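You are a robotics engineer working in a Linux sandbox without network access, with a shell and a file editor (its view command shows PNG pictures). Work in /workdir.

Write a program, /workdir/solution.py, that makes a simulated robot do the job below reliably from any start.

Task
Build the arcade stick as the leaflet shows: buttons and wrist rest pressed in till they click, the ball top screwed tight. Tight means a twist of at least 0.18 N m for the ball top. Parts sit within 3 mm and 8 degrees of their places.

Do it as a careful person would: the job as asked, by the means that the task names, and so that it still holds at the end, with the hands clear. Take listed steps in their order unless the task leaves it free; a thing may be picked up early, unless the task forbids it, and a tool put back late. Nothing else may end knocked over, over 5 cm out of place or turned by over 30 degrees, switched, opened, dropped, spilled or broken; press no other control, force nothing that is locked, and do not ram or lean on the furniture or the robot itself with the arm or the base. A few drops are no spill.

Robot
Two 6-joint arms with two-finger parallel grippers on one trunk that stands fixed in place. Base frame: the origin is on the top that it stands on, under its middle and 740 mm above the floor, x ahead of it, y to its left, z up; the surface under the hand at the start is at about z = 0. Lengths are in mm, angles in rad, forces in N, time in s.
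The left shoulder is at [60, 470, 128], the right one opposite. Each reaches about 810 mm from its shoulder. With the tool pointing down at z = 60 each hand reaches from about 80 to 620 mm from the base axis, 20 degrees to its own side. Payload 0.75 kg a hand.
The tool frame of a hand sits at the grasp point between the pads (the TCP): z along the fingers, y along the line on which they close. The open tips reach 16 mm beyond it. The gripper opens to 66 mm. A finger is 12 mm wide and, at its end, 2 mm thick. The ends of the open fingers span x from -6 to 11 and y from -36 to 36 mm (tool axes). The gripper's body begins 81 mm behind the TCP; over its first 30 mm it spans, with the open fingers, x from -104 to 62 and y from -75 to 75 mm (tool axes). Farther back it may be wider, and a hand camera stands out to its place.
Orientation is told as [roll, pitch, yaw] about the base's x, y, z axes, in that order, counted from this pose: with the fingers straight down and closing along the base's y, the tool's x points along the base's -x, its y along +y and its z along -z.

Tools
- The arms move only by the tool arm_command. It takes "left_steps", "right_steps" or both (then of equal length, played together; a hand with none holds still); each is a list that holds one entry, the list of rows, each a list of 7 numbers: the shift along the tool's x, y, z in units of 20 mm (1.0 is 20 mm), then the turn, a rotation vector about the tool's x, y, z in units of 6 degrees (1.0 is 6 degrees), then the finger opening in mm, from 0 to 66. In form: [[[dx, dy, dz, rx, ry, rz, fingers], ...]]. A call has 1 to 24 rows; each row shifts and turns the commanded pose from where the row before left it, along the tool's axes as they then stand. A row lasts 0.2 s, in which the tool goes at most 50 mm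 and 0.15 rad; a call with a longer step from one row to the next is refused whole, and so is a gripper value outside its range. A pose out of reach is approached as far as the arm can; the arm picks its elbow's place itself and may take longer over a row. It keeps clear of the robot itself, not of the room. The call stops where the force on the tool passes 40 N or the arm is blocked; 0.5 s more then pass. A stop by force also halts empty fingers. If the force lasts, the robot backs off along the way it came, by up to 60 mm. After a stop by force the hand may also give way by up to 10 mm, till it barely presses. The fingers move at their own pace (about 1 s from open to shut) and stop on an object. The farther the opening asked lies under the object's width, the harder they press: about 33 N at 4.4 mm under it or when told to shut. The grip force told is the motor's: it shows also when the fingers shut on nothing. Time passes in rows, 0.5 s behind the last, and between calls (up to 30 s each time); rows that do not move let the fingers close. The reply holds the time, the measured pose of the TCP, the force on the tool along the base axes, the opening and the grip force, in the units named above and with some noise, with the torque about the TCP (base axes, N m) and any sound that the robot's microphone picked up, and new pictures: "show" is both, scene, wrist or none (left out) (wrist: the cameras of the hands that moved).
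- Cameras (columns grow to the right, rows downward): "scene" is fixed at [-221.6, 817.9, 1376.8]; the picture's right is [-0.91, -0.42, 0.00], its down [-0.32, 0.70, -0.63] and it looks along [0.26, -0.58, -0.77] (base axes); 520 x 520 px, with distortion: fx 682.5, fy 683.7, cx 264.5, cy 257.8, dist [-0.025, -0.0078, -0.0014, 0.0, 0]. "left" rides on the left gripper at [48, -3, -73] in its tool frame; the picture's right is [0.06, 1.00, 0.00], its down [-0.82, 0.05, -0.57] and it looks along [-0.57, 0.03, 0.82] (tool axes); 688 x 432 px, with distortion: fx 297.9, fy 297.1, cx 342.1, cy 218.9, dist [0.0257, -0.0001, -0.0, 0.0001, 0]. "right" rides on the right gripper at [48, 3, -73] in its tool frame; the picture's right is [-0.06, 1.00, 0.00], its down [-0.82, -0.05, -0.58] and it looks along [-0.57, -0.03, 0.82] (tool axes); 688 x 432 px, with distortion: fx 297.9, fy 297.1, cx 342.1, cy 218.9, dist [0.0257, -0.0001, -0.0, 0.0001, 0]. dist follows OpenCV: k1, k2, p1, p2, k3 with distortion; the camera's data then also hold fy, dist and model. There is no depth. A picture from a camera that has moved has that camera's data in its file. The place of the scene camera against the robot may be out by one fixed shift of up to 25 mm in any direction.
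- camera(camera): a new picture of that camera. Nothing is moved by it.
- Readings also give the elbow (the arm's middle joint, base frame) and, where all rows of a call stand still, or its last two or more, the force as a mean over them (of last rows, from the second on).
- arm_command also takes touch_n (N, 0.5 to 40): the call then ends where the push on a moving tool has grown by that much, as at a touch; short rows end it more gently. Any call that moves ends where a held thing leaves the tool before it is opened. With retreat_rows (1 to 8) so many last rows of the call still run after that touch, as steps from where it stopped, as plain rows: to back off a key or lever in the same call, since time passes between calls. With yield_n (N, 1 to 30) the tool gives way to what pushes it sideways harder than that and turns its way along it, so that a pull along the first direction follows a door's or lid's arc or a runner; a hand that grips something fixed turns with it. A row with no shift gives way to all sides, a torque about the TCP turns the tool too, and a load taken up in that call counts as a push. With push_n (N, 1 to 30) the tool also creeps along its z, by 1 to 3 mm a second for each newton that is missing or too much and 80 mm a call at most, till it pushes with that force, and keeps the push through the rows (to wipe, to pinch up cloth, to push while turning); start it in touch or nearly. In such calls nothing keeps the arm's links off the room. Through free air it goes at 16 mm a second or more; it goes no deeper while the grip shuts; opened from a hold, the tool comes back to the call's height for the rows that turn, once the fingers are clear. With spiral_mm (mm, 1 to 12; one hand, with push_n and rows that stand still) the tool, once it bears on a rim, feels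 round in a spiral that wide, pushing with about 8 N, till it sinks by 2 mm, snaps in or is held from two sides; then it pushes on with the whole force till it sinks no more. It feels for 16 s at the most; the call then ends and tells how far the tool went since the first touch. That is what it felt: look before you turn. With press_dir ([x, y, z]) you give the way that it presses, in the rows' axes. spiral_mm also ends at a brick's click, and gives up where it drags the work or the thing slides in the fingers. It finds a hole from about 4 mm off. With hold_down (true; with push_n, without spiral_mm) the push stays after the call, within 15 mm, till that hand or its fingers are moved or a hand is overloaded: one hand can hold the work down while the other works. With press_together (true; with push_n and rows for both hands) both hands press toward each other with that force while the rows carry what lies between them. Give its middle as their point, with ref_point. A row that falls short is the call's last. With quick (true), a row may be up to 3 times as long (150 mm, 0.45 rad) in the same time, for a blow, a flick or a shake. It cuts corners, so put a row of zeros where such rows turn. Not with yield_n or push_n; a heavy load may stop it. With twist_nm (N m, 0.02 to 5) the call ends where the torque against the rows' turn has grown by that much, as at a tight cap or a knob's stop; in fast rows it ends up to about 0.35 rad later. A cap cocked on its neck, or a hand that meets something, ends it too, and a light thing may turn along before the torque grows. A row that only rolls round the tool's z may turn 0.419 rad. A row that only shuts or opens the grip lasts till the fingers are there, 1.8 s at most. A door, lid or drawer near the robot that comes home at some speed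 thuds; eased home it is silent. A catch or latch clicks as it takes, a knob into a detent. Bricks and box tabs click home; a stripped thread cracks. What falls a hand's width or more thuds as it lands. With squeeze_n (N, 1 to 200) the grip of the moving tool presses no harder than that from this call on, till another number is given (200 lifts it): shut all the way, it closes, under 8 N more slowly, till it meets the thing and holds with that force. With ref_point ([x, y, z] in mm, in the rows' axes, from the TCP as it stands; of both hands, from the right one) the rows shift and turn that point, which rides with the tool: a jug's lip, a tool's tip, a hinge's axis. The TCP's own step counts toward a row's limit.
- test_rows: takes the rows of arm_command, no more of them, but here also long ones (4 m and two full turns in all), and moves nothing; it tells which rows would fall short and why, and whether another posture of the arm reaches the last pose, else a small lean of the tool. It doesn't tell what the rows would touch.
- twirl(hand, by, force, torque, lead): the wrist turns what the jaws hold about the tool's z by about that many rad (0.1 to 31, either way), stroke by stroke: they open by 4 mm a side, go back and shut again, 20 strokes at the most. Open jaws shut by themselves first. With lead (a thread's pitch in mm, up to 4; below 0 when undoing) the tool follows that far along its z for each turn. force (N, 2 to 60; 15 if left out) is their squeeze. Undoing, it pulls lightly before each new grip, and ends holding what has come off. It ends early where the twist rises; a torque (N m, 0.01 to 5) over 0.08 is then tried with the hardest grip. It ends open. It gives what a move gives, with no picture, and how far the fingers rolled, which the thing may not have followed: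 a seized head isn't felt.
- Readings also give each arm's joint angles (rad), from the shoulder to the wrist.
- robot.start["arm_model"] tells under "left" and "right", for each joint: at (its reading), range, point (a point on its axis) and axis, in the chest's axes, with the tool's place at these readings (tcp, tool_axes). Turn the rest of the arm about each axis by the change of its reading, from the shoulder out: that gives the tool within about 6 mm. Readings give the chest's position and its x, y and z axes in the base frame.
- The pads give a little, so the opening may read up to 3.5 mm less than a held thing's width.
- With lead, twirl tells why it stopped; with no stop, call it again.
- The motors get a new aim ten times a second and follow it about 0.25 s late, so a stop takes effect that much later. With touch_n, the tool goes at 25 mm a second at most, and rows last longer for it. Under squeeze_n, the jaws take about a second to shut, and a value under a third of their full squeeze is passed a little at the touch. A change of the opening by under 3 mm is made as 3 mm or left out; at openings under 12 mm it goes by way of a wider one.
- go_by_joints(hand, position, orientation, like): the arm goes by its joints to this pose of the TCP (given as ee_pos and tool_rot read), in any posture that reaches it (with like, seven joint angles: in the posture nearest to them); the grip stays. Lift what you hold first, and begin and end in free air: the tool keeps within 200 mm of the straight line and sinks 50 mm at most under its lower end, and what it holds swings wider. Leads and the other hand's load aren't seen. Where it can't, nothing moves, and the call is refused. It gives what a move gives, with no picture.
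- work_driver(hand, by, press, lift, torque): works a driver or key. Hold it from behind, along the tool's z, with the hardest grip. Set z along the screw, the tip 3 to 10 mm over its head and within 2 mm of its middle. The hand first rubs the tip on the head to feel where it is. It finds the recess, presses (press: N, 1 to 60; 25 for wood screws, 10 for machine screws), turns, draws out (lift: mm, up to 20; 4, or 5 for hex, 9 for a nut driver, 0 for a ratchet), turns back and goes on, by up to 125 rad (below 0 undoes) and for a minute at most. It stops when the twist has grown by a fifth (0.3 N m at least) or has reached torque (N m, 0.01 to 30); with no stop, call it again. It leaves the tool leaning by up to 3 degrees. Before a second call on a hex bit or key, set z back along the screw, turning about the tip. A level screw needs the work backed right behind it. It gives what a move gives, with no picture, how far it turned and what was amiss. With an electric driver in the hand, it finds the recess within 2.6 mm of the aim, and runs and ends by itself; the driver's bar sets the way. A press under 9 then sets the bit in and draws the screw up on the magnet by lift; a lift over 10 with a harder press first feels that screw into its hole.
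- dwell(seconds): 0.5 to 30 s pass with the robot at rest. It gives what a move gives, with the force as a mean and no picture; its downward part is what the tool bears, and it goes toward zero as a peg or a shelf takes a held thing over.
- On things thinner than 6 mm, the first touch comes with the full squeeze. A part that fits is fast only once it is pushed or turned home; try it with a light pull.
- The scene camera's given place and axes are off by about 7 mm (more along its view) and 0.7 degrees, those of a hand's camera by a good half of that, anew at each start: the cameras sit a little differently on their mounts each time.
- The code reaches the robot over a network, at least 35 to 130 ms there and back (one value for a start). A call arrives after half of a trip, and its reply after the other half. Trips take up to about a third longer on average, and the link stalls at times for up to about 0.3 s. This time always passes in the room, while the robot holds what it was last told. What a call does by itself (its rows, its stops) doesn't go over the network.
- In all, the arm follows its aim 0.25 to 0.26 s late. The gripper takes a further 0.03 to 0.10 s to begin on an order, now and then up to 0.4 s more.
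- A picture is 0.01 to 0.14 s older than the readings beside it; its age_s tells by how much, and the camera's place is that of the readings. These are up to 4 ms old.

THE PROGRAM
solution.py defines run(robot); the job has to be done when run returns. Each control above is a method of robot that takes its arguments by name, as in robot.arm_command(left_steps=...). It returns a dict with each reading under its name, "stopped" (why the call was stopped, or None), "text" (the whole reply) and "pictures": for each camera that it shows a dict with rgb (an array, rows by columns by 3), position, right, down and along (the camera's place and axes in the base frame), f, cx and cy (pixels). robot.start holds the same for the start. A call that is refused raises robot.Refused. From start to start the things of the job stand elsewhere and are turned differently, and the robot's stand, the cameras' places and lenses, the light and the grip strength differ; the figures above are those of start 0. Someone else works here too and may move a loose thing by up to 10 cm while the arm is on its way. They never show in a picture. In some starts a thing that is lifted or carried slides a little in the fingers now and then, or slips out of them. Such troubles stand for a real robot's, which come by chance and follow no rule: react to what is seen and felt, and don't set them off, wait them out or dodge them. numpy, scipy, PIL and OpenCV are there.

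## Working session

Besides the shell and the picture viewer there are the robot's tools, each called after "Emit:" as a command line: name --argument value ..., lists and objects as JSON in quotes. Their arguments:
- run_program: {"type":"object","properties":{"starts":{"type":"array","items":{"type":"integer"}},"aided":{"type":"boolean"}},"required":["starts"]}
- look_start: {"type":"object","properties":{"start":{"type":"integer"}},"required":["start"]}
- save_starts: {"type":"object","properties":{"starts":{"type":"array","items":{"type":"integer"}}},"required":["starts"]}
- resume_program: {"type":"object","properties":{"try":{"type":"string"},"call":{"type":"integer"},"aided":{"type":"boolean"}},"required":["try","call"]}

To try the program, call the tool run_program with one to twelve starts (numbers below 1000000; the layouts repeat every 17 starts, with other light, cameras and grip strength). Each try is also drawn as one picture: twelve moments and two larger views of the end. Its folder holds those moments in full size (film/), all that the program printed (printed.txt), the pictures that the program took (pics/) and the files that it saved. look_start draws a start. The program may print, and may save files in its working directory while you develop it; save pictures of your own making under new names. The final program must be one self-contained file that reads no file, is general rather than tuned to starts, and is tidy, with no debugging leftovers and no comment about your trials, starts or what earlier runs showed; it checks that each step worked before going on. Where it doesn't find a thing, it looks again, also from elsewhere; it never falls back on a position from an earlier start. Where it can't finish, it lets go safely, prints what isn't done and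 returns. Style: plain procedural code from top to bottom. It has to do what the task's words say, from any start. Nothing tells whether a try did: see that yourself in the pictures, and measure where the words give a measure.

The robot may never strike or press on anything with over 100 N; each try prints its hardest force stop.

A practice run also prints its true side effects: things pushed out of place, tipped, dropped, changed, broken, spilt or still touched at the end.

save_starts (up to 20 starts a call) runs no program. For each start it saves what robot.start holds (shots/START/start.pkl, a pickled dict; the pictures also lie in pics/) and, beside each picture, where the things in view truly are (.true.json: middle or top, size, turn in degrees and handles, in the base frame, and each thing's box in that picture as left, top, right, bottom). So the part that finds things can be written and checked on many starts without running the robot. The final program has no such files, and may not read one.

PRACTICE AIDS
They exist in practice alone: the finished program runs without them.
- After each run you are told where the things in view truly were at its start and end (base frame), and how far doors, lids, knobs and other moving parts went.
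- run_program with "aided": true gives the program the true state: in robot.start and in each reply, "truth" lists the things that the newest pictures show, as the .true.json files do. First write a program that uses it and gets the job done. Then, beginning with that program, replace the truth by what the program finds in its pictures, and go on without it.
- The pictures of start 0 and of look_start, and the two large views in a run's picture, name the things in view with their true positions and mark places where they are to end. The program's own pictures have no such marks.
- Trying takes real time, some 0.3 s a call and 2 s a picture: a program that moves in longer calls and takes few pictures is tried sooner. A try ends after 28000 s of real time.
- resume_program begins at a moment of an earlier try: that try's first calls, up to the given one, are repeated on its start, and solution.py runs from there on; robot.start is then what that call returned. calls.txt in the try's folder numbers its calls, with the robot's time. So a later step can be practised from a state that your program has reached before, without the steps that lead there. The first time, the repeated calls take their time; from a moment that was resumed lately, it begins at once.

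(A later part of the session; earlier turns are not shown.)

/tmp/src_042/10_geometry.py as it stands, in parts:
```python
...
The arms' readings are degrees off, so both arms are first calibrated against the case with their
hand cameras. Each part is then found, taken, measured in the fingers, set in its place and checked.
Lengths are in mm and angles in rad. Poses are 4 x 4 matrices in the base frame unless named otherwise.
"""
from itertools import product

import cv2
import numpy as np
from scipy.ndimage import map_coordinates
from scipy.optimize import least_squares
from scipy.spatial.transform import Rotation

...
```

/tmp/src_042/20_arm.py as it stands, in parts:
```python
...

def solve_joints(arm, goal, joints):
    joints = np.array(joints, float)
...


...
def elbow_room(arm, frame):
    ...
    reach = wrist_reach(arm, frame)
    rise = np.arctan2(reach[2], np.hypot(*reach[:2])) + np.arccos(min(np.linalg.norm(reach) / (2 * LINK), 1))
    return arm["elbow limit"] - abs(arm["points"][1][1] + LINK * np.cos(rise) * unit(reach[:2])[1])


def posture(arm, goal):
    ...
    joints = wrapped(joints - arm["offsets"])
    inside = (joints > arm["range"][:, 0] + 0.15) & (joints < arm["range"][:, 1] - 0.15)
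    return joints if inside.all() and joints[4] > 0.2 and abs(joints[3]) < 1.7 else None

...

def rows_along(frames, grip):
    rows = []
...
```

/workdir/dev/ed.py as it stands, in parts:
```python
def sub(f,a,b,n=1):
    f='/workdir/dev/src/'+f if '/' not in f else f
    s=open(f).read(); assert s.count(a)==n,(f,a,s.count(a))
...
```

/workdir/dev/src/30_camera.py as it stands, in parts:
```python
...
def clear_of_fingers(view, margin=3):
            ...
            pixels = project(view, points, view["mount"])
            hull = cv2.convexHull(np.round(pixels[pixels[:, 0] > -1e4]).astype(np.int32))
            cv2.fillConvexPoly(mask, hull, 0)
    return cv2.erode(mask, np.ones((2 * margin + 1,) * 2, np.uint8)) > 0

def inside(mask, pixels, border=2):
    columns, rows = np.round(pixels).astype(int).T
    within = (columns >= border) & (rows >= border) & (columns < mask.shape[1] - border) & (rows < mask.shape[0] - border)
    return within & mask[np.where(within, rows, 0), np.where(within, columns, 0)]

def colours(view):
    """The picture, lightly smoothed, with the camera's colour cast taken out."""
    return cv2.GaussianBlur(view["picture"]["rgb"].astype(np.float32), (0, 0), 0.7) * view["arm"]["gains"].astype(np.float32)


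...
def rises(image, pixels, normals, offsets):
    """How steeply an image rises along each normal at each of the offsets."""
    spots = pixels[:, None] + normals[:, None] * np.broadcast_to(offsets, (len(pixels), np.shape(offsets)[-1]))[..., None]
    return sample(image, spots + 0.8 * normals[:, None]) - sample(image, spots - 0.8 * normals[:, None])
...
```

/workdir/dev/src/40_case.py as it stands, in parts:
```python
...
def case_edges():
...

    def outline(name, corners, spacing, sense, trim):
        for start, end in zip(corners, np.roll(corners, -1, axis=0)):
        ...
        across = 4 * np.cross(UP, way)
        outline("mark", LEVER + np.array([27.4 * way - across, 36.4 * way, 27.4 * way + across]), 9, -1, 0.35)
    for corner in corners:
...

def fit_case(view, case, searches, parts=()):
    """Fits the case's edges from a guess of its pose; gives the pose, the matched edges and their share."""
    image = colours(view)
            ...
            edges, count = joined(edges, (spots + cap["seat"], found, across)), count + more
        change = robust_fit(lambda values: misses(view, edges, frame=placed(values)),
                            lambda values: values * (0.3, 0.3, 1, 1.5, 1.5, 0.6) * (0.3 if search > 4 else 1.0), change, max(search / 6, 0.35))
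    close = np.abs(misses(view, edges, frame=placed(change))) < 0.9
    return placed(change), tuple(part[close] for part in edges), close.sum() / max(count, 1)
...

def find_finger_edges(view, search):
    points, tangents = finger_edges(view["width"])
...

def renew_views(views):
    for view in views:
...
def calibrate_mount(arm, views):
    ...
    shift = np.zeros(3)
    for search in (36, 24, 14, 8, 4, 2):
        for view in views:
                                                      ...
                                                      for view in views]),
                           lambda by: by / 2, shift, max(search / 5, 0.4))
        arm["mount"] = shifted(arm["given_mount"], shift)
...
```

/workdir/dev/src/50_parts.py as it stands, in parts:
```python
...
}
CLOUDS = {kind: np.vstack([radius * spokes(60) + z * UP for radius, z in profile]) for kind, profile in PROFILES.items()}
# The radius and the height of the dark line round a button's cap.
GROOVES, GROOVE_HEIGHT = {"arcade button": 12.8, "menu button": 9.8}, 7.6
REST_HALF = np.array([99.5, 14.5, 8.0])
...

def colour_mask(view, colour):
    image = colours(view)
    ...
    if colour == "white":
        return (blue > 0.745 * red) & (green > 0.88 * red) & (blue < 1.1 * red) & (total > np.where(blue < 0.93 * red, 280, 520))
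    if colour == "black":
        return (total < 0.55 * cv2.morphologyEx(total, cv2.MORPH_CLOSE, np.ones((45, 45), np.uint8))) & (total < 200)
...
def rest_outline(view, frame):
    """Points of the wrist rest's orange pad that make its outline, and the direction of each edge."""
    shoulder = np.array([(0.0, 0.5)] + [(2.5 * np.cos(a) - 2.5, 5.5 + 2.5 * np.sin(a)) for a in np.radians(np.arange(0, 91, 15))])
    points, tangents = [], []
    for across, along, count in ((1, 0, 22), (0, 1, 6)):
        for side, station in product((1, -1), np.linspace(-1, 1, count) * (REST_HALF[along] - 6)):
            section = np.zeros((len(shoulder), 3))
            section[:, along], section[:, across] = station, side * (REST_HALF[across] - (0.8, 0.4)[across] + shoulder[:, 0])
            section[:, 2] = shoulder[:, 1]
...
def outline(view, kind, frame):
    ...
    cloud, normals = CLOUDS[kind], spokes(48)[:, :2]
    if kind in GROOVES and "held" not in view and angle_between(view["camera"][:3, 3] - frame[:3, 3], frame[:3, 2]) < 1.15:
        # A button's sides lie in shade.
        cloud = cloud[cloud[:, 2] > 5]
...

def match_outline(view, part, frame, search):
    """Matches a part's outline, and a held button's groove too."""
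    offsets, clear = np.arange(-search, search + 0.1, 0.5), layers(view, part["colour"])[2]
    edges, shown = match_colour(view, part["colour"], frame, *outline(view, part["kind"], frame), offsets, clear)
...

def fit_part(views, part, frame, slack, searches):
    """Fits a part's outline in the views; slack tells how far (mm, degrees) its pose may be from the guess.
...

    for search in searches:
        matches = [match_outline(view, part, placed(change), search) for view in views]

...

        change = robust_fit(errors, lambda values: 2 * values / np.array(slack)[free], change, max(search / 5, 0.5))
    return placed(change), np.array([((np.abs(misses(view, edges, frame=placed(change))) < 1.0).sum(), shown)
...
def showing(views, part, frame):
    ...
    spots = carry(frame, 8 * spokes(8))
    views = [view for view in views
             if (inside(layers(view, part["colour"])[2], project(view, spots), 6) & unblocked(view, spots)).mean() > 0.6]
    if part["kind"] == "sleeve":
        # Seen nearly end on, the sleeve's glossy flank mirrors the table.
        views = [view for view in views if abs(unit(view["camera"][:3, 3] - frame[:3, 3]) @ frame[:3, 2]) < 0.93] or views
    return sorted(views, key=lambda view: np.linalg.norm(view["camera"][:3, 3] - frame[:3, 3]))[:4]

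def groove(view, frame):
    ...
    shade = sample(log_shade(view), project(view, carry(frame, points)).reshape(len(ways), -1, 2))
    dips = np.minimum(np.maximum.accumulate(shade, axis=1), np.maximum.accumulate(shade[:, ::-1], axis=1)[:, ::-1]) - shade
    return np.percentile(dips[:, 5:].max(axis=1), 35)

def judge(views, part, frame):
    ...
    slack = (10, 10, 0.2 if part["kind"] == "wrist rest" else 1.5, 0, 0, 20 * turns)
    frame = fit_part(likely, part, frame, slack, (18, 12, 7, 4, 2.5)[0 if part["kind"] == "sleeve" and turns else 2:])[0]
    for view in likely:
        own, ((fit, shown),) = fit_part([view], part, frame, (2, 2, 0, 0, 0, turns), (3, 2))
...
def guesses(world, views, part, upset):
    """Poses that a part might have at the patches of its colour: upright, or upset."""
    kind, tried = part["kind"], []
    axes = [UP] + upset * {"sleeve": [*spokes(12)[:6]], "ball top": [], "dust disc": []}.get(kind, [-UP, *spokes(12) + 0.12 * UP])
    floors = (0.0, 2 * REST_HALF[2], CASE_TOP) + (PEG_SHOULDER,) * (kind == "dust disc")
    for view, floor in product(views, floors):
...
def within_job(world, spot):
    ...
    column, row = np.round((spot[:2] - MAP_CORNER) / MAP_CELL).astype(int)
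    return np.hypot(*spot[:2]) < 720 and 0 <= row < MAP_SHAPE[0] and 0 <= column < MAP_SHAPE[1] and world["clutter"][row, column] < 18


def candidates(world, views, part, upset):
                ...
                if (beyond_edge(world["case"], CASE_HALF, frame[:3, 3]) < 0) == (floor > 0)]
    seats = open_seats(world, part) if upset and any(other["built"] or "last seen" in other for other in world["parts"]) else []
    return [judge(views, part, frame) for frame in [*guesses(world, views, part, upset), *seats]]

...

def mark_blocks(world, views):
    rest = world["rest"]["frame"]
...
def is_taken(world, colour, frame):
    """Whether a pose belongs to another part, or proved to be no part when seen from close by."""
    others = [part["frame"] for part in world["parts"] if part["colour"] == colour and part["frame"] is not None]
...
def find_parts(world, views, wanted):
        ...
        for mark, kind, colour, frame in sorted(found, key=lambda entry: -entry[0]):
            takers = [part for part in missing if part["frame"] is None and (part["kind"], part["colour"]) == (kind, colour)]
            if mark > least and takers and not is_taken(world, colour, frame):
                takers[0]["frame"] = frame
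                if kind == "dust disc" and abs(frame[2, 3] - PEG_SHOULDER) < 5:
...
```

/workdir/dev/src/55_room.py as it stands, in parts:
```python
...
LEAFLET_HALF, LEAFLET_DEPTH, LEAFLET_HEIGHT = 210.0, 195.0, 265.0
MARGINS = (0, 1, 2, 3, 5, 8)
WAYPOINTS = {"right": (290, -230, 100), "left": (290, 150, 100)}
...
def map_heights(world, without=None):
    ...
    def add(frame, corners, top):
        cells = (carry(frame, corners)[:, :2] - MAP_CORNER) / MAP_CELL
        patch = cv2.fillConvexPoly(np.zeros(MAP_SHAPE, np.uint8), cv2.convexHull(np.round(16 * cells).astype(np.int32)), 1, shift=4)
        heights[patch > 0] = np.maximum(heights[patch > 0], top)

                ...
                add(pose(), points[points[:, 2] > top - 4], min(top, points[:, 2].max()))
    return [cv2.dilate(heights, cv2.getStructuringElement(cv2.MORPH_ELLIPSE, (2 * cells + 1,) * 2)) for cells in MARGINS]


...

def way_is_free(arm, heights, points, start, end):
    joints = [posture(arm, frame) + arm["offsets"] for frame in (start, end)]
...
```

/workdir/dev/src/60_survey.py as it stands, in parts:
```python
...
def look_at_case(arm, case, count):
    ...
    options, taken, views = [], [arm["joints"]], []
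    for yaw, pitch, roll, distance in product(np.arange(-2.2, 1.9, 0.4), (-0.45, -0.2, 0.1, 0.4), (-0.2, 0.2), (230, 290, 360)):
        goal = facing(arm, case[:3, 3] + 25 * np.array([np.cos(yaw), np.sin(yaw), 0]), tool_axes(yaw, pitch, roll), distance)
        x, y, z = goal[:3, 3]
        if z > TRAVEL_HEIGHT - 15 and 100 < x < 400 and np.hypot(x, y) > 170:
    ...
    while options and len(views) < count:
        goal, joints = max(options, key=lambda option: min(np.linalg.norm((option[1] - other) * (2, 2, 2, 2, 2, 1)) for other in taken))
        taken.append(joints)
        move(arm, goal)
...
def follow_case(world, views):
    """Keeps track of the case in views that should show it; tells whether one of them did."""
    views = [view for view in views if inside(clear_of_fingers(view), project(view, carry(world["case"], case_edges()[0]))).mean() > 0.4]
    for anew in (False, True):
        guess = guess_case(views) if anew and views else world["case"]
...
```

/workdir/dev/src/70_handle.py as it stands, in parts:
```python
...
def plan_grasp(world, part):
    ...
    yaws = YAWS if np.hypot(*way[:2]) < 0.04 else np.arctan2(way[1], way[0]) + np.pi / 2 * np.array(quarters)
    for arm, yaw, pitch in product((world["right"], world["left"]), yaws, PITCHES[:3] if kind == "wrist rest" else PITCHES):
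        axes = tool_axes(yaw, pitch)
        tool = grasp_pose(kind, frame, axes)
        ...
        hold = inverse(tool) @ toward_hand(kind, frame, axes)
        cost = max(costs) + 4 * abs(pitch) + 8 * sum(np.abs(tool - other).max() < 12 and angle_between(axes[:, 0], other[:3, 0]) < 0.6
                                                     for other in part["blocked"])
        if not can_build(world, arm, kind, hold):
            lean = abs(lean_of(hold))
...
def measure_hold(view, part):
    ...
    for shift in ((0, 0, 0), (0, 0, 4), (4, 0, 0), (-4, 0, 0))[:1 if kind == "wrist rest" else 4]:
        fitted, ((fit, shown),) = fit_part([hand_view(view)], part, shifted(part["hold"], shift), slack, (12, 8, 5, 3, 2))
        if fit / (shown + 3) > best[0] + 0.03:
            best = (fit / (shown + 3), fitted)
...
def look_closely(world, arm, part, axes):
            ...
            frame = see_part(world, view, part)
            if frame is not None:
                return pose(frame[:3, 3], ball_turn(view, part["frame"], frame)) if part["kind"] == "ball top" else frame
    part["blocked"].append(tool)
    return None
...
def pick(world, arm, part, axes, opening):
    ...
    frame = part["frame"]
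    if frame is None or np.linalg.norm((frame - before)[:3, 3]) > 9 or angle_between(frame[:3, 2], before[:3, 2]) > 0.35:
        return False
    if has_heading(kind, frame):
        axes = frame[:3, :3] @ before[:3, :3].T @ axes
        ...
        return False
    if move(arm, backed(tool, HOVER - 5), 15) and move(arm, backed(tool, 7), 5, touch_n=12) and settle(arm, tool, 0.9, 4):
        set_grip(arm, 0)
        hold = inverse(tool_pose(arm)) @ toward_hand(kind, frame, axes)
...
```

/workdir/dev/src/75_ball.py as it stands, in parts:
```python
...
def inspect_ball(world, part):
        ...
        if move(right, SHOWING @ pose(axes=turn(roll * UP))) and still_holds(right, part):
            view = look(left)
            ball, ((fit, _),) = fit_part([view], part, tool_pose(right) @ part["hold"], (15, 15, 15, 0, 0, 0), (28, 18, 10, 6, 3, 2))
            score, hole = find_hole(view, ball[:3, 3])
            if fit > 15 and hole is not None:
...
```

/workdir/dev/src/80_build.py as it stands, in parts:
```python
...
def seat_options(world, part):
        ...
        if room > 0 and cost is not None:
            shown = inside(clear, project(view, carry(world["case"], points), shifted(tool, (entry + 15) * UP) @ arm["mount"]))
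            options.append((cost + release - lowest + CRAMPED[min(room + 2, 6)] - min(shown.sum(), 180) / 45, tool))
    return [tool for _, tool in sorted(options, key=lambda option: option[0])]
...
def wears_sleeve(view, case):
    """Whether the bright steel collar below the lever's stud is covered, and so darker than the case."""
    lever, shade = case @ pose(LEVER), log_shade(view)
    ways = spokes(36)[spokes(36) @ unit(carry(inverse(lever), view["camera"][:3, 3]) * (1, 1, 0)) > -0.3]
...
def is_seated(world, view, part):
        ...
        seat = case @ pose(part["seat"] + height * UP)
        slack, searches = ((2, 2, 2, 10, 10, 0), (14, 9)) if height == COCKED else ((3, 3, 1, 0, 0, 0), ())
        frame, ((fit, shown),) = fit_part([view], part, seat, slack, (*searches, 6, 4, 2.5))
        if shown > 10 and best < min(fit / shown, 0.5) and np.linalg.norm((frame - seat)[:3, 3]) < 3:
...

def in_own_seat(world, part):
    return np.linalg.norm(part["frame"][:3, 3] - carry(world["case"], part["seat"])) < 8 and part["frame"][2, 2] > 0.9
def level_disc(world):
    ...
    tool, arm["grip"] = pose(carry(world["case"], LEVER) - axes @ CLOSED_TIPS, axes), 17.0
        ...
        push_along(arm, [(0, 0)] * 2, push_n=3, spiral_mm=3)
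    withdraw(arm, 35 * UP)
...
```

```bash
cd /workdir; cp -r dev/src dev/src_051; cat > /tmp/e.py <<'P'
exec(open('/workdir/dev/ed.py').read())
import re
def doc(f,sig,text):
    s=open('/workdir/dev/src/'+f).read(); m=re.search(r'^def '+sig+r'\(.*\):\n',s,re.M); assert m,sig
    open('/workdir/dev/src/'+f,'w').write(s[:m.end()]+'    """'+text+'"""\n'+s[m.end():])
g='10_geometry.py'
sub(g,'''hand cameras. Each part is then found, taken, measured in the fingers, set in its place and checked.
Lengths are in mm and angles in rad. Poses are 4 x 4 matrices in the base frame unless named otherwise.
''','''hand cameras. Each part is then found, taken, measured in the fingers, set in its place and checked.
The right hand builds; the left one brings it what lies out of its reach and looks for the ball's hole.

Lengths are in mm and angles in rad. Poses are 4 x 4 matrices in the base frame unless named otherwise.
Four kinds of dict hold the state:
    arm    one arm's model, calibration, last readings and commanded joint angles ("aim")
    view   a hand camera's picture with the poses of the camera and the tool
    part   a part's kind, colour and seat, and its pose at rest ("frame") or in the tool frame ("hold")
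    world  both arms, the parts, the poses of the case and the peg board, and a map of all else
''')
doc(g,'turn','The matrix of a rotation vector.')
doc(g,'square','The rotation matrix nearest to these columns.')
doc(g,'spokes','Level unit vectors, evenly spaced round the circle.')
a='20_arm.py'
sub(a,'''    rise = np.arctan2(reach[2]''','''    slope = np.arctan2(reach[2]''')
sub(a,'np.cos(rise)','np.cos(slope)')
sub(a,'    inside = (joints >','    in_range = (joints >'); sub(a,'inside.all()','in_range.all()')
doc(a,'solve_joints','The joint angles near a guess that give a pose, or None.')
doc(a,'off_by','How far the tool is from a pose, its height counting less.')
doc(a,'rows_along','The rows of arm_command that lead through these poses.')
doc(a,'leads','How far the command must lead the joints, down and up, in this posture.')
c='30_camera.py'
sub(c,'''            hull = cv2.convexHull(np.round(pixels[pixels[:, 0] > -1e4]).astype(np.int32))
            cv2.fillConvexPoly(mask, hull, 0)
''','''            cv2.fillConvexPoly(mask, cv2.convexHull(np.round(pixels[pixels[:, 0] > -1e4]).astype(np.int32)), 0)
''')
sub(c,'''    columns, rows = np.round(pixels).astype(int).T
    within = (columns >= border) & (rows >= border) & (columns < mask.shape[1] - border) & (rows < mask.shape[0] - border)
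''','''    """Which pixels lie in a mask."""
    (columns, rows), (height, width) = np.round(pixels).astype(int).T, mask.shape
    within = (columns >= border) & (rows >= border) & (columns < width - border) & (rows < height - border)
''')
sub(c,'''    return cv2.GaussianBlur(view["picture"]["rgb"].astype(np.float32), (0, 0), 0.7) * view["arm"]["gains"].astype(np.float32)
''','''    return cv2.GaussianBlur(np.float32(view["picture"]["rgb"]), (0, 0), 0.7) * np.float32(view["arm"]["gains"])
''')
sub(c,'np.broadcast_to(offsets, (len(pixels), np.shape(offsets)[-1]))[..., None]','offsets[:, None]')
doc(c,'project','The pixels of points; those behind the camera come out at -1e4.')
doc(c,'rays','The directions in which a view sees these pixels.')
k='40_case.py'
sub(k,'    for search in searches:\n        case = placed','    for span in spans:\n        case = placed')
sub(k,'def fit_case(view, case, searches, parts=()):','def fit_case(view, case, spans, parts=()):')
sub(k,'''    """Fits the case's edges from a guess of its pose; gives the pose, the matched edges and their share."""''',
'''    """Fits the case's edges from a guess of its pose, seeking them within each of the spans (pixels) in turn.

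    Gives the pose, the matched edges and their share of those that show."""''')
sub(k,'np.arange(-search, search + 0.1, 0.5)','np.arange(-span, span + 0.1, 0.5)',2)
sub(k,'''        change = robust_fit(lambda values: misses(view, edges, frame=placed(values)),
                            lambda values: values * (0.3, 0.3, 1, 1.5, 1.5, 0.6) * (0.3 if search > 4 else 1.0), change, max(search / 6, 0.35))
''','''        stiffness = np.array([0.3, 0.3, 1, 1.5, 1.5, 0.6]) * (0.3 if span > 4 else 1.0)
        change = robust_fit(lambda values: misses(view, edges, frame=placed(values)),
                            lambda values: values * stiffness, change, max(span / 6, 0.35))
''')
sub(k,'def find_finger_edges(view, search):','def find_finger_edges(view, span):')
doc(k,'find_finger_edges',"Matches the fingers' outline within a span of pixels.")
doc(k,'renew_views',"Brings the views' poses in line with a new calibration.")
sub(k,'    for search in (36,','    for span in (36,'); sub(k,'find_finger_edges(view, search)','find_finger_edges(view, span)'); sub(k,'max(search / 5, 0.4)','max(span / 5, 0.4)')
sub(k,'    def outline(name, corners','    def polygon(name, corners'); sub(k,'outline("','polygon("',3)
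p='50_parts.py'
sub(p,'''CLOUDS = {kind: np.vstack([radius * spokes(60) + z * UP for radius, z in profile]) for kind, profile in PROFILES.items()}
''','''CLOUDS = {kind: np.vstack([radius * spokes(60) + z * UP for radius, z in profile])
          for kind, profile in PROFILES.items()}
''')
sub(p,'''        return (blue > 0.745 * red) & (green > 0.88 * red) & (blue < 1.1 * red) & (total > np.where(blue < 0.93 * red, 280, 520))
''','''        bright = total > np.where(blue < 0.93 * red, 280, 520)
        return bright & (blue > 0.745 * red) & (green > 0.88 * red) & (blue < 1.1 * red)
''')
sub(p,'''    shoulder = np.array([(0.0, 0.5)] + [(2.5 * np.cos(a) - 2.5, 5.5 + 2.5 * np.sin(a)) for a in np.radians(np.arange(0, 91, 15))])
    points, tangents = [], []
''','''    arc = [(2.5 * np.cos(angle) - 2.5, 5.5 + 2.5 * np.sin(angle)) for angle in np.radians(np.arange(0, 91, 15))]
    shoulder, pad_half = np.array([(0.0, 0.5)] + arc), REST_HALF[:2] - (0.8, 0.4)
    points, tangents = [], []
''')
sub(p,'side * (REST_HALF[across] - (0.8, 0.4)[across] + shoulder[:, 0])','side * (pad_half[across] + shoulder[:, 0])')
sub(p,'''    if kind in GROOVES and "held" not in view and angle_between(view["camera"][:3, 3] - frame[:3, 3], frame[:3, 2]) < 1.15:
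''','''    from_above = angle_between(view["camera"][:3, 3] - frame[:3, 3], frame[:3, 2]) < 1.15
    if kind in GROOVES and "held" not in view and from_above:
''')
sub(p,'def match_outline(view, part, frame, search):','def match_outline(view, part, frame, span):')
sub(p,'np.arange(-search, search + 0.1, 0.5)','np.arange(-span, span + 0.1, 0.5)')
sub(p,'def fit_part(views, part, frame, slack, searches):','def fit_part(views, part, frame, slack, spans):')
sub(p,'    for search in searches:\n        matches = [match_outline(view, part, placed(change), search)','    for span in spans:\n        matches = [match_outline(view, part, placed(change), span)')
sub(p,'max(search / 5, 0.5)','max(span / 5, 0.5)')
sub(p,'''    views = [view for view in views
             if (inside(layers(view, part["colour"])[2], project(view, spots), 6) & unblocked(view, spots)).mean() > 0.6]
''','''    views = [view for view in views if np.mean(inside(layers(view, part["colour"])[2], project(view, spots), 6)
                                               & unblocked(view, spots)) > 0.6]
''')
sub(p,'''        views = [view for view in views if abs(unit(view["camera"][:3, 3] - frame[:3, 3]) @ frame[:3, 2]) < 0.93] or views
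''','''        aslant = [view for view in views if abs(unit(view["camera"][:3, 3] - frame[:3, 3]) @ frame[:3, 2]) < 0.93]
        views = aslant or views
''')
sub(p,'''    dips = np.minimum(np.maximum.accumulate(shade, axis=1), np.maximum.accumulate(shade[:, ::-1], axis=1)[:, ::-1]) - shade
''','''    within, without = np.maximum.accumulate(shade, axis=1), np.maximum.accumulate(shade[:, ::-1], axis=1)[:, ::-1]
    dips = np.minimum(within, without) - shade
''')
sub(p,'''    frame = fit_part(likely, part, frame, slack, (18, 12, 7, 4, 2.5)[0 if part["kind"] == "sleeve" and turns else 2:])[0]
''','''    spans = (18, 12, 7, 4, 2.5) if part["kind"] == "sleeve" and turns else (7, 4, 2.5)
    frame = fit_part(likely, part, frame, slack, spans)[0]
''')
sub(p,'''    kind, tried = part["kind"], []
    axes = [UP] + upset * {"sleeve": [*spokes(12)[:6]], "ball top": [], "dust disc": []}.get(kind, [-UP, *spokes(12) + 0.12 * UP])
''','''    kind, tried, axes = part["kind"], [], [UP]
    if upset and kind == "sleeve":
        axes += [*spokes(12)[:6]]
    if upset and kind in GROOVES:
        axes += [-UP, *spokes(12) + 0.12 * UP]
''')
sub(p,'''    return np.hypot(*spot[:2]) < 720 and 0 <= row < MAP_SHAPE[0] and 0 <= column < MAP_SHAPE[1] and world["clutter"][row, column] < 18
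''','''    on_map = 0 <= row < MAP_SHAPE[0] and 0 <= column < MAP_SHAPE[1]
    return on_map and np.hypot(*spot[:2]) < 720 and world["clutter"][row, column] < 18
''')
sub(p,'''    seats = open_seats(world, part) if upset and any(other["built"] or "last seen" in other for other in world["parts"]) else []
''','''    begun = any(other["built"] or "last seen" in other for other in world["parts"])
    seats = open_seats(world, part) if upset and begun else []
''')
sub(p,'''            takers = [part for part in missing if part["frame"] is None and (part["kind"], part["colour"]) == (kind, colour)]
''','''            takers = [part for part in missing
                      if part["frame"] is None and (part["kind"], part["colour"]) == (kind, colour)]
''')
sub(p,'''    """Whether a pose belongs to another part, or proved to be no part when seen from close by."""''','''    """Whether a pose belongs to another part of this colour."""''')
doc(p,'colour_mask','Mask of the pixels that have a colour.')
doc(p,'log_shade',"The logarithm of the picture's brightness.")
doc(p,'mark_blocks','Notes in each view the boxes that may hide parts: the case and the loose wrist rest.')
r='55_room.py'
sub(r,'''        patch = cv2.fillConvexPoly(np.zeros(MAP_SHAPE, np.uint8), cv2.convexHull(np.round(16 * cells).astype(np.int32)), 1, shift=4)
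''','''        polygon = cv2.convexHull(np.round(16 * cells).astype(np.int32))
        patch = cv2.fillConvexPoly(np.zeros(MAP_SHAPE, np.uint8), polygon, 1, shift=4)
''')
sub(r,'''    return [cv2.dilate(heights, cv2.getStructuringElement(cv2.MORPH_ELLIPSE, (2 * cells + 1,) * 2)) for cells in MARGINS]
''','''    discs = [cv2.getStructuringElement(cv2.MORPH_ELLIPSE, (2 * cells + 1,) * 2) for cells in MARGINS]
    return [cv2.dilate(heights, disc) for disc in discs]
''')
sub(r,'MARGINS = (0,','# Margins round things, in cells of the map.\nMARGINS = (0,')
doc(r,'way_is_free','Whether these points of the hand clear a height map, within reach, all the way between two poses.')
s='60_survey.py'
sub(s,'''    for yaw, pitch, roll, distance in product(np.arange(-2.2, 1.9, 0.4), (-0.45, -0.2, 0.1, 0.4), (-0.2, 0.2), (230, 290, 360)):
        goal = facing(arm, case[:3, 3] + 25 * np.array([np.cos(yaw), np.sin(yaw), 0]), tool_axes(yaw, pitch, roll), distance)
''','''    turns = product(np.arange(-2.2, 1.9, 0.4), (-0.45, -0.2, 0.1, 0.4), (-0.2, 0.2))
    for (yaw, pitch, roll), distance in product(turns, (230, 290, 360)):
        spot = case[:3, 3] + 25 * np.array([np.cos(yaw), np.sin(yaw), 0])
        goal = facing(arm, spot, tool_axes(yaw, pitch, roll), distance)
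''')
sub(s,'''        goal, joints = max(options, key=lambda option: min(np.linalg.norm((option[1] - other) * (2, 2, 2, 2, 2, 1)) for other in taken))
''','''        novelty = [np.linalg.norm((joints - taken) * (2, 2, 2, 2, 2, 1), axis=1).min() for _, joints in options]
        goal, joints = options[np.argmax(novelty)]
''')
sub(s,'''    views = [view for view in views if inside(clear_of_fingers(view), project(view, carry(world["case"], case_edges()[0]))).mean() > 0.4]
''','''    points = carry(world["case"], case_edges()[0])
    views = [view for view in views if inside(clear_of_fingers(view), project(view, points)).mean() > 0.4]
''')
doc(s,'sweep','Views from all of an arm\'s lookouts, which a variation moves and turns.')
doc(s,'rise','Raises a hand that is low to the height for travel.')
h='70_handle.py'
sub(h,'''    for arm, yaw, pitch in product((world["right"], world["left"]), yaws, PITCHES[:3] if kind == "wrist rest" else PITCHES):
''','''    pitches = PITCHES[:3] if kind == "wrist rest" else PITCHES
    for arm, yaw, pitch in product((world["right"], world["left"]), yaws, pitches):
''')
sub(h,'''        cost = max(costs) + 4 * abs(pitch) + 8 * sum(np.abs(tool - other).max() < 12 and angle_between(axes[:, 0], other[:3, 0]) < 0.6
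                                                     for other in part["blocked"])
''','''        failures = sum(np.abs(tool - other).max() < 12 and angle_between(axes[:, 0], other[:3, 0]) < 0.6
                       for other in part["blocked"])
        cost = max(costs) + 4 * abs(pitch) + 8 * failures
''')
sub(h,'''        fitted, ((fit, shown),) = fit_part([hand_view(view)], part, shifted(part["hold"], shift), slack, (12, 8, 5, 3, 2))
''','''        guess = shifted(part["hold"], shift)
        fitted, ((fit, shown),) = fit_part([hand_view(view)], part, guess, slack, (12, 8, 5, 3, 2))
''')
sub(h,'''            if frame is not None:
                return pose(frame[:3, 3], ball_turn(view, part["frame"], frame)) if part["kind"] == "ball top" else frame
''','''            if frame is not None and part["kind"] == "ball top":
                return pose(frame[:3, 3], ball_turn(view, part["frame"], frame))
            if frame is not None:
                return frame
''')
sub(h,'''    if frame is None or np.linalg.norm((frame - before)[:3, 3]) > 9 or angle_between(frame[:3, 2], before[:3, 2]) > 0.35:
        return False
''','''    if frame is None:
        return False
    if np.linalg.norm((frame - before)[:3, 3]) > 9 or angle_between(frame[:3, 2], before[:3, 2]) > 0.35:
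        # It is not as the grasp was planned for.
        return False
''')
sub(h,'''    if move(arm, backed(tool, HOVER - 5), 15) and move(arm, backed(tool, 7), 5, touch_n=12) and settle(arm, tool, 0.9, 4):
''','''    near = move(arm, backed(tool, HOVER - 5), 15) and move(arm, backed(tool, 7), 5, touch_n=12)
    if near and settle(arm, tool, 0.9, 4):
''')
doc(h,'backed',"A tool's pose drawn back along its fingers.")
b='75_ball.py'
sub(b,'''            view = look(left)
            ball, ((fit, _),) = fit_part([view], part, tool_pose(right) @ part["hold"], (15, 15, 15, 0, 0, 0), (28, 18, 10, 6, 3, 2))
''','''            view, guess = look(left), tool_pose(right) @ part["hold"]
            ball, ((fit, _),) = fit_part([view], part, guess, (15, 15, 15, 0, 0, 0), (28, 18, 10, 6, 3, 2))
''')
u='80_build.py'
sub(u,'''            shown = inside(clear, project(view, carry(world["case"], points), shifted(tool, (entry + 15) * UP) @ arm["mount"]))
''','''            camera = shifted(tool, (entry + 15) * UP) @ arm["mount"]
            shown = inside(clear, project(view, carry(world["case"], points), camera))
''')
sub(u,'''    if move(arm, shifted(tool, 50 * UP), 15) and settle(arm, shifted(tool, 45 * UP), 0.8) and not lower(arm, tool, 42.5, 20.0):
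''','''    over_it = move(arm, shifted(tool, 50 * UP), 15) and settle(arm, shifted(tool, 45 * UP), 0.8)
    if over_it and not lower(arm, tool, 42.5, 20.0):
''')
sub(u,'slack, searches = ((2','slack, spans = ((2'); sub(u,'(*searches, 6','(*spans, 6')
doc(u,'in_own_seat','Whether a part that was found lies upright at its seat.')
doc(u,'clicked','Whether a part has been heard to snap home.')
doc('90_run.py','run','Builds the arcade stick, and says so or says what is not done.')
P
python3 /tmp/e.py && dev/build.sh && awk 'length>120' solution.py; grep -n "rises(" solution.py; python3 -c "import solution"; wc -l solution.py; cat dev/t24.py
```

```text
460:def rises(image, pixels, normals, offsets):
598:        strength = np.where((names == "ring")[:, None], rises(orange, pixels, normals, offsets),
599:                            rises(shade, pixels, normals, offsets))
648:    offset, height = peaks(rises(np.sqrt(colours(view).mean(axis=2)) / 4, pixels, normals, offsets), offsets)
839:    offset, height = peaks(-rises(layers(view, colour)[0], pixels, normals, offsets), offsets)
2208 solution.py
# regression of find_parts on recorded surveys
exec(open('/workdir/dev/lib.py').read())
if os.environ.get('SRC'): exec(''.join(open(f).read() for f in sorted(glob.glob(os.environ['SRC']+'/*.py'))))
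for d in sorted(sum([glob.glob(f'runs/{p}*/log.pkl') for p in sys.argv[1:]],[])):
    r=d.split('/')[1]
    if not os.path.exists(f'runs/{r}/state0.pkl'): continue
    L=load(r); W,c=pickle.load(open(f'runs/{r}/state0.pkl','rb')); V=[v for v in L['views'] if v['call']<=c][-17:]
    T={}
    for v in V:
        for t in v['truth']: T[(t['name'],*np.round(np.array(t['centre'][:2])/12))]=t
    ct=[t for t in T.values() if 'case' in t['name']][-1]; sh=np.r_[W['case'][:2,3]-ct['centre'][:2],0]
    for p in W['parts']: p['frame']=None; p.setdefault('proud',0.)
    W['board']=find_board(W,V); find_parts(W,V,W['parts']); out=[]
    for p in W['parts']:
        if p['frame'] is None: out.append(p['name']+' MISSING'); continue
        C=np.array([t['centre'] for t in T.values() if p['kind'] in t['name']] or [[0,0,0]]); e=p['frame'][:3,3]-sh-C; e=e[np.linalg.norm(e,axis=1).argmin()]
        if np.linalg.norm(e)>6 or p['kind']=='ball top': out.append(f"{p['name']} {e}")
    print(r,'; '.join(out),flush=True)
```

```bash
cd /workdir; cat > /tmp/e.py <<'P'
exec(open('/workdir/dev/ed.py').read())
sub('85_screw.py','''                shown = (shown + 1) * (arm["twist"] - max(np.median(frictions), 0.05) > TIGHT)
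''','''                part["twist"] = arm["twist"] - max(np.median(frictions), 0.05)
                shown = shown + 1 if part["twist"] > TIGHT else 0
''')
sub('90_run.py','''        print("The arcade stick is built.")''','''        print(f"The arcade stick is built. The ball top is tight at {parts[-1]['twist']:.2f} N m.")''')
P
python3 /tmp/e.py; dev/build.sh; (python3 dev/t24.py 046 > /tmp/a.txt 2>&1 &  SRC=dev/src_051 python3 dev/t24.py 046 > /tmp/b.txt 2>&1; wait); diff /tmp/a.txt /tmp/b.txt && cat /tmp/a.txt; cp solution.py dev/plain_052.py
```

```text
046_start169 blue arcade button [-5.9  2.   1.4]; ball top [ 1.1 -0.9  0.3]
046_start170 dust disc [ 2.4 -4.4 -9.2]; ball top [-0.6  1.3  0.6]
046_start174 ball top [-0.4 -0.   0.5]
046_start183 ball top [ 0.7 -1.  -0.4]
```

Emit:
run_program --starts '[204,205,206,207]'

```text
start 204: the program ran to its end; ended at 824 s after 561 calls; force stops 0; side effects: none; picture: runs/052_start204/film.png
truly, at the start (base frame, mm): arcade stick case middle [154.0, -208.0, 44.0], turned -175.0 degrees; lever sleeve middle [217.0, -345.0, 13.0], turned -124.0 degrees; dust disc middle [227.0, -411.0, 28.0], turned -95.0 degrees; arcade button middle [237.0, 27.0, 12.0], turned -152.0 degrees; arcade button middle [96.0, 42.0, 12.0], turned 152.0 degrees; arcade button middle [99.0, -18.0, 12.0], turned 147.0 degrees; arcade button middle [232.0, -61.0, 12.0], turned 74.0 degrees; arcade button middle [471.0, 121.0, 12.0], turned 149.0 degrees; arcade button middle [419.0, 34.0, 12.0], turned 85.0 degrees; menu button middle [164.0, 101.0, 12.0], turned 168.0 degrees; menu button middle [321.0, 58.0, 12.0], turned 38.0 degrees; wrist rest middle [369.0, -233.0, 8.0], turned -88.0 degrees; ball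 top middle [341.0, -110.0, 16.0], turned 38.0 degrees; solid state drive middle [275.0, 182.0, 54.0], turned -90.0 degrees; solid state drive middle [275.0, 225.0, 54.0], turned -90.0 degrees; leaflet middle [559.0, -162.0, 133.0], turned -93.0 degrees
truly, at the end (base frame, mm): arcade stick case middle [154.0, -211.0, 44.0], turned -176.0 degrees; lever sleeve middle [232.0, -214.0, 63.0], turned -46.0 degrees; dust disc middle [231.0, -214.0, 51.0], turned -55.0 degrees; arcade button middle [104.0, -206.0, 46.0], turned 101.0 degrees; arcade button middle [102.0, -244.0, 46.0], turned 167.0 degrees; arcade button middle [138.0, -189.0, 46.0], turned -126.0 degrees; arcade button middle [65.0, -246.0, 46.0], turned 16.0 degrees; arcade button middle [135.0, -228.0, 46.0], turned 71.0 degrees; arcade button middle [67.0, -208.0, 46.0], turned 55.0 degrees; menu button middle [203.0, -274.0, 46.0], turned 168.0 degrees; menu button middle [166.0, -277.0, 46.0], turned 8.0 degrees; wrist rest middle [149.0, -145.0, 54.0], turned -176.0 degrees; ball top middle [232.0, -213.0, 93.0], turned 120.0 degrees; memory bar middle [235.0, 315.0, 31.0], turned -90.0 degrees; peg holder middle [226.0, -412.0, 17.0], turned -95.0 degrees; twin-fan graphics card middle [396.0, 267.0, 62.0], turned -90.0 degrees
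The arcade stick is built. The ball top is tight at 0.32 N m.

start 205: the program ran to its end; ended at 931 s after 609 calls; force stops 0; side effects: none; picture: runs/052_start205/film.png
truly, at the start (base frame, mm): arcade stick case middle [267.0, -155.0, 44.0], turned -89.0 degrees; lever sleeve middle [319.0, -327.0, 13.0], turned 133.0 degrees; dust disc middle [294.0, -390.0, 28.0], turned -62.0 degrees; arcade button middle [128.0, 25.0, 12.0], turned 14.0 degrees; arcade button middle [416.0, 53.0, 12.0], turned -150.0 degrees; arcade button middle [369.0, 115.0, 12.0], turned 174.0 degrees; arcade button middle [203.0, 22.0, 12.0], turned 77.0 degrees; arcade button middle [307.0, 172.0, 12.0], turned 129.0 degrees; arcade button middle [272.0, 44.0, 12.0], turned 30.0 degrees; menu button middle [148.0, 138.0, 12.0], turned -100.0 degrees; menu button middle [470.0, 142.0, 12.0], turned -42.0 degrees; wrist rest middle [439.0, -151.0, 8.0], turned -103.0 degrees; ball top middle [449.0, -297.0, 16.0], turned -145.0 degrees; peg holder middle [294.0, -390.0, 17.0], turned -62.0 degrees; solid state drive middle [325.0, 232.0, 54.0], turned -90.0 degrees; solid state drive middle [325.0, 275.0, 54.0], turned -90.0 degrees
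truly, at the end (base frame, mm): arcade stick case middle [267.0, -156.0, 44.0], turned -89.0 degrees; lever sleeve middle [274.0, -78.0, 63.0], turned 60.0 degrees; dust disc middle [274.0, -78.0, 51.0], turned -12.0 degrees; arcade button middle [260.0, -205.0, 46.0], turned 103.0 degrees; arcade button middle [261.0, -242.0, 46.0], turned -49.0 degrees; arcade button middle [245.0, -170.0, 46.0], turned 145.0 degrees; arcade button middle [299.0, -246.0, 46.0], turned 78.0 degrees; arcade button middle [284.0, -175.0, 46.0], turned -86.0 degrees; arcade button middle [298.0, -209.0, 46.0], turned 57.0 degrees; menu button middle [334.0, -110.0, 46.0], turned -131.0 degrees; menu button middle [334.0, -147.0, 46.0], turned 124.0 degrees; wrist rest middle [201.0, -157.0, 54.0], turned -89.0 degrees; ball top middle [274.0, -77.0, 93.0], turned 178.0 degrees; peg holder middle [292.0, -391.0, 17.0], turned -62.0 degrees; solid state drive middle [325.0, 232.0, 54.0], turned -90.0 degrees; antistatic parts holder middle [345.0, 320.0, 13.0], turned -90.0 degrees
The arcade stick is built. The ball top is tight at 0.31 N m.

start 206: the program ran to its end; ended at 1411 s after 883 calls; force stops 0; side effects: none; picture: runs/052_start206/film.png
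truly, at the start (base frame, mm): arcade stick case middle [324.0, -161.0, 44.0], turned -91.0 degrees; lever sleeve middle [193.0, -248.0, 13.0], turned 47.0 degrees; dust disc middle [324.0, -351.0, 28.0], turned -91.0 degrees; arcade button middle [222.0, 73.0, 12.0], turned -41.0 degrees; arcade button middle [148.0, -303.0, 12.0], turned 96.0 degrees; arcade button middle [81.0, -49.0, 12.0], turned -127.0 degrees; arcade button middle [134.0, -150.0, 12.0], turned -141.0 degrees; arcade button middle [150.0, 45.0, 12.0], turned -86.0 degrees; arcade button middle [458.0, -5.0, 12.0], turned 169.0 degrees; menu button middle [300.0, 119.0, 12.0], turned 104.0 degrees; menu button middle [379.0, 67.0, 12.0], turned -59.0 degrees; wrist rest middle [473.0, -162.0, 8.0], turned -95.0 degrees; ball top middle [439.0, -202.0, 17.0], turned -34.0 degrees; peg holder middle [324.0, -351.0, 17.0], turned -91.0 degrees; solid state drive middle [325.0, 232.0, 54.0], turned -90.0 degrees; leaflet middle [613.0, -222.0, 133.0], turned -89.0 degrees
truly, at the end (base frame, mm): arcade stick case middle [319.0, -163.0, 44.0], turned -89.0 degrees; lever sleeve middle [326.0, -85.0, 63.0], turned 50.0 degrees; dust disc middle [326.0, -84.0, 51.0], turned -72.0 degrees; arcade button middle [335.0, -182.0, 46.0], turned -129.0 degrees; arcade button middle [312.0, -249.0, 46.0], turned 111.0 degrees; arcade button middle [297.0, -177.0, 46.0], turned 97.0 degrees; arcade button middle [350.0, -253.0, 46.0], turned -122.0 degrees; arcade button middle [311.0, -212.0, 46.0], turned -127.0 degrees; arcade button middle [349.0, -216.0, 46.0], turned -159.0 degrees; menu button middle [385.0, -117.0, 46.0], turned 95.0 degrees; menu button middle [386.0, -154.0, 46.0], turned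 0.0 degrees; wrist rest middle [253.0, -163.0, 54.0], turned -89.0 degrees; ball top middle [326.0, -85.0, 93.0], turned 163.0 degrees; memory bar middle [285.0, 405.0, 31.0], turned -90.0 degrees; memory bar middle [285.0, 365.0, 31.0], turned -90.0 degrees; thumb nut middle [277.0, 318.0, 29.0], turned -90.0 degrees
The arcade stick is built. The ball top is tight at 0.29 N m.

start 207: the program ran to its end; ended at 850 s after 589 calls; force stops 0; side effects: none; picture: runs/052_start207/film.png
truly, at the start (base frame, mm): arcade stick case middle [310.0, -150.0, 44.0], turned -90.0 degrees; lever sleeve middle [488.0, -171.0, 13.0], turned 124.0 degrees; dust disc middle [312.0, -372.0, 28.0], turned -110.0 degrees; arcade button middle [448.0, 20.0, 12.0], turned -73.0 degrees; arcade button middle [154.0, -133.0, 12.0], turned -10.0 degrees; arcade button middle [160.0, -19.0, 12.0], turned -60.0 degrees; arcade button middle [346.0, 40.0, 12.0], turned -177.0 degrees; arcade button middle [295.0, 115.0, 12.0], turned 42.0 degrees; arcade button middle [377.0, 109.0, 12.0], turned 118.0 degrees; menu button middle [439.0, -54.0, 12.0], turned 1.0 degrees; menu button middle [146.0, 138.0, 12.0], turned -163.0 degrees; wrist rest middle [459.0, -252.0, 8.0], turned -95.0 degrees; ball top middle [433.0, -196.0, 17.0], turned -111.0 degrees; solid state drive middle [325.0, 232.0, 54.0], turned -90.0 degrees; solid state drive middle [325.0, 275.0, 54.0], turned -90.0 degrees; peg holder middle [312.0, -372.0, 17.0], turned -110.0 degrees
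truly, at the end (base frame, mm): arcade stick case middle [307.0, -150.0, 44.0], turned -89.0 degrees; dust disc middle [315.0, -72.0, 51.0], turned -65.0 degrees; arcade button middle [324.0, -170.0, 46.0], turned -75.0 degrees; arcade button middle [301.0, -236.0, 46.0], turned 33.0 degrees; arcade button middle [339.0, -240.0, 46.0], turned -2.0 degrees; arcade button middle [286.0, -164.0, 46.0], turned 151.0 degrees; arcade button middle [300.0, -199.0, 46.0], turned 44.0 degrees; arcade button middle [339.0, -203.0, 46.0], turned 149.0 degrees; menu button middle [374.0, -104.0, 46.0], turned 47.0 degrees; menu button middle [374.0, -140.0, 46.0], turned 170.0 degrees; wrist rest middle [241.0, -151.0, 54.0], turned -89.0 degrees; ball top middle [314.0, -72.0, 93.0], turned -74.0 degrees; solid state drive middle [325.0, 275.0, 54.0], turned -90.0 degrees; peg holder middle [310.0, -373.0, 17.0], turned -110.0 degrees; solid state drive middle [325.0, 232.0, 54.0], turned -90.0 degrees; twin-fan graphics card middle [446.0, 318.0, 62.0], turned -90.0 degrees
The arcade stick is built. The ball top is tight at 0.33 N m.
```

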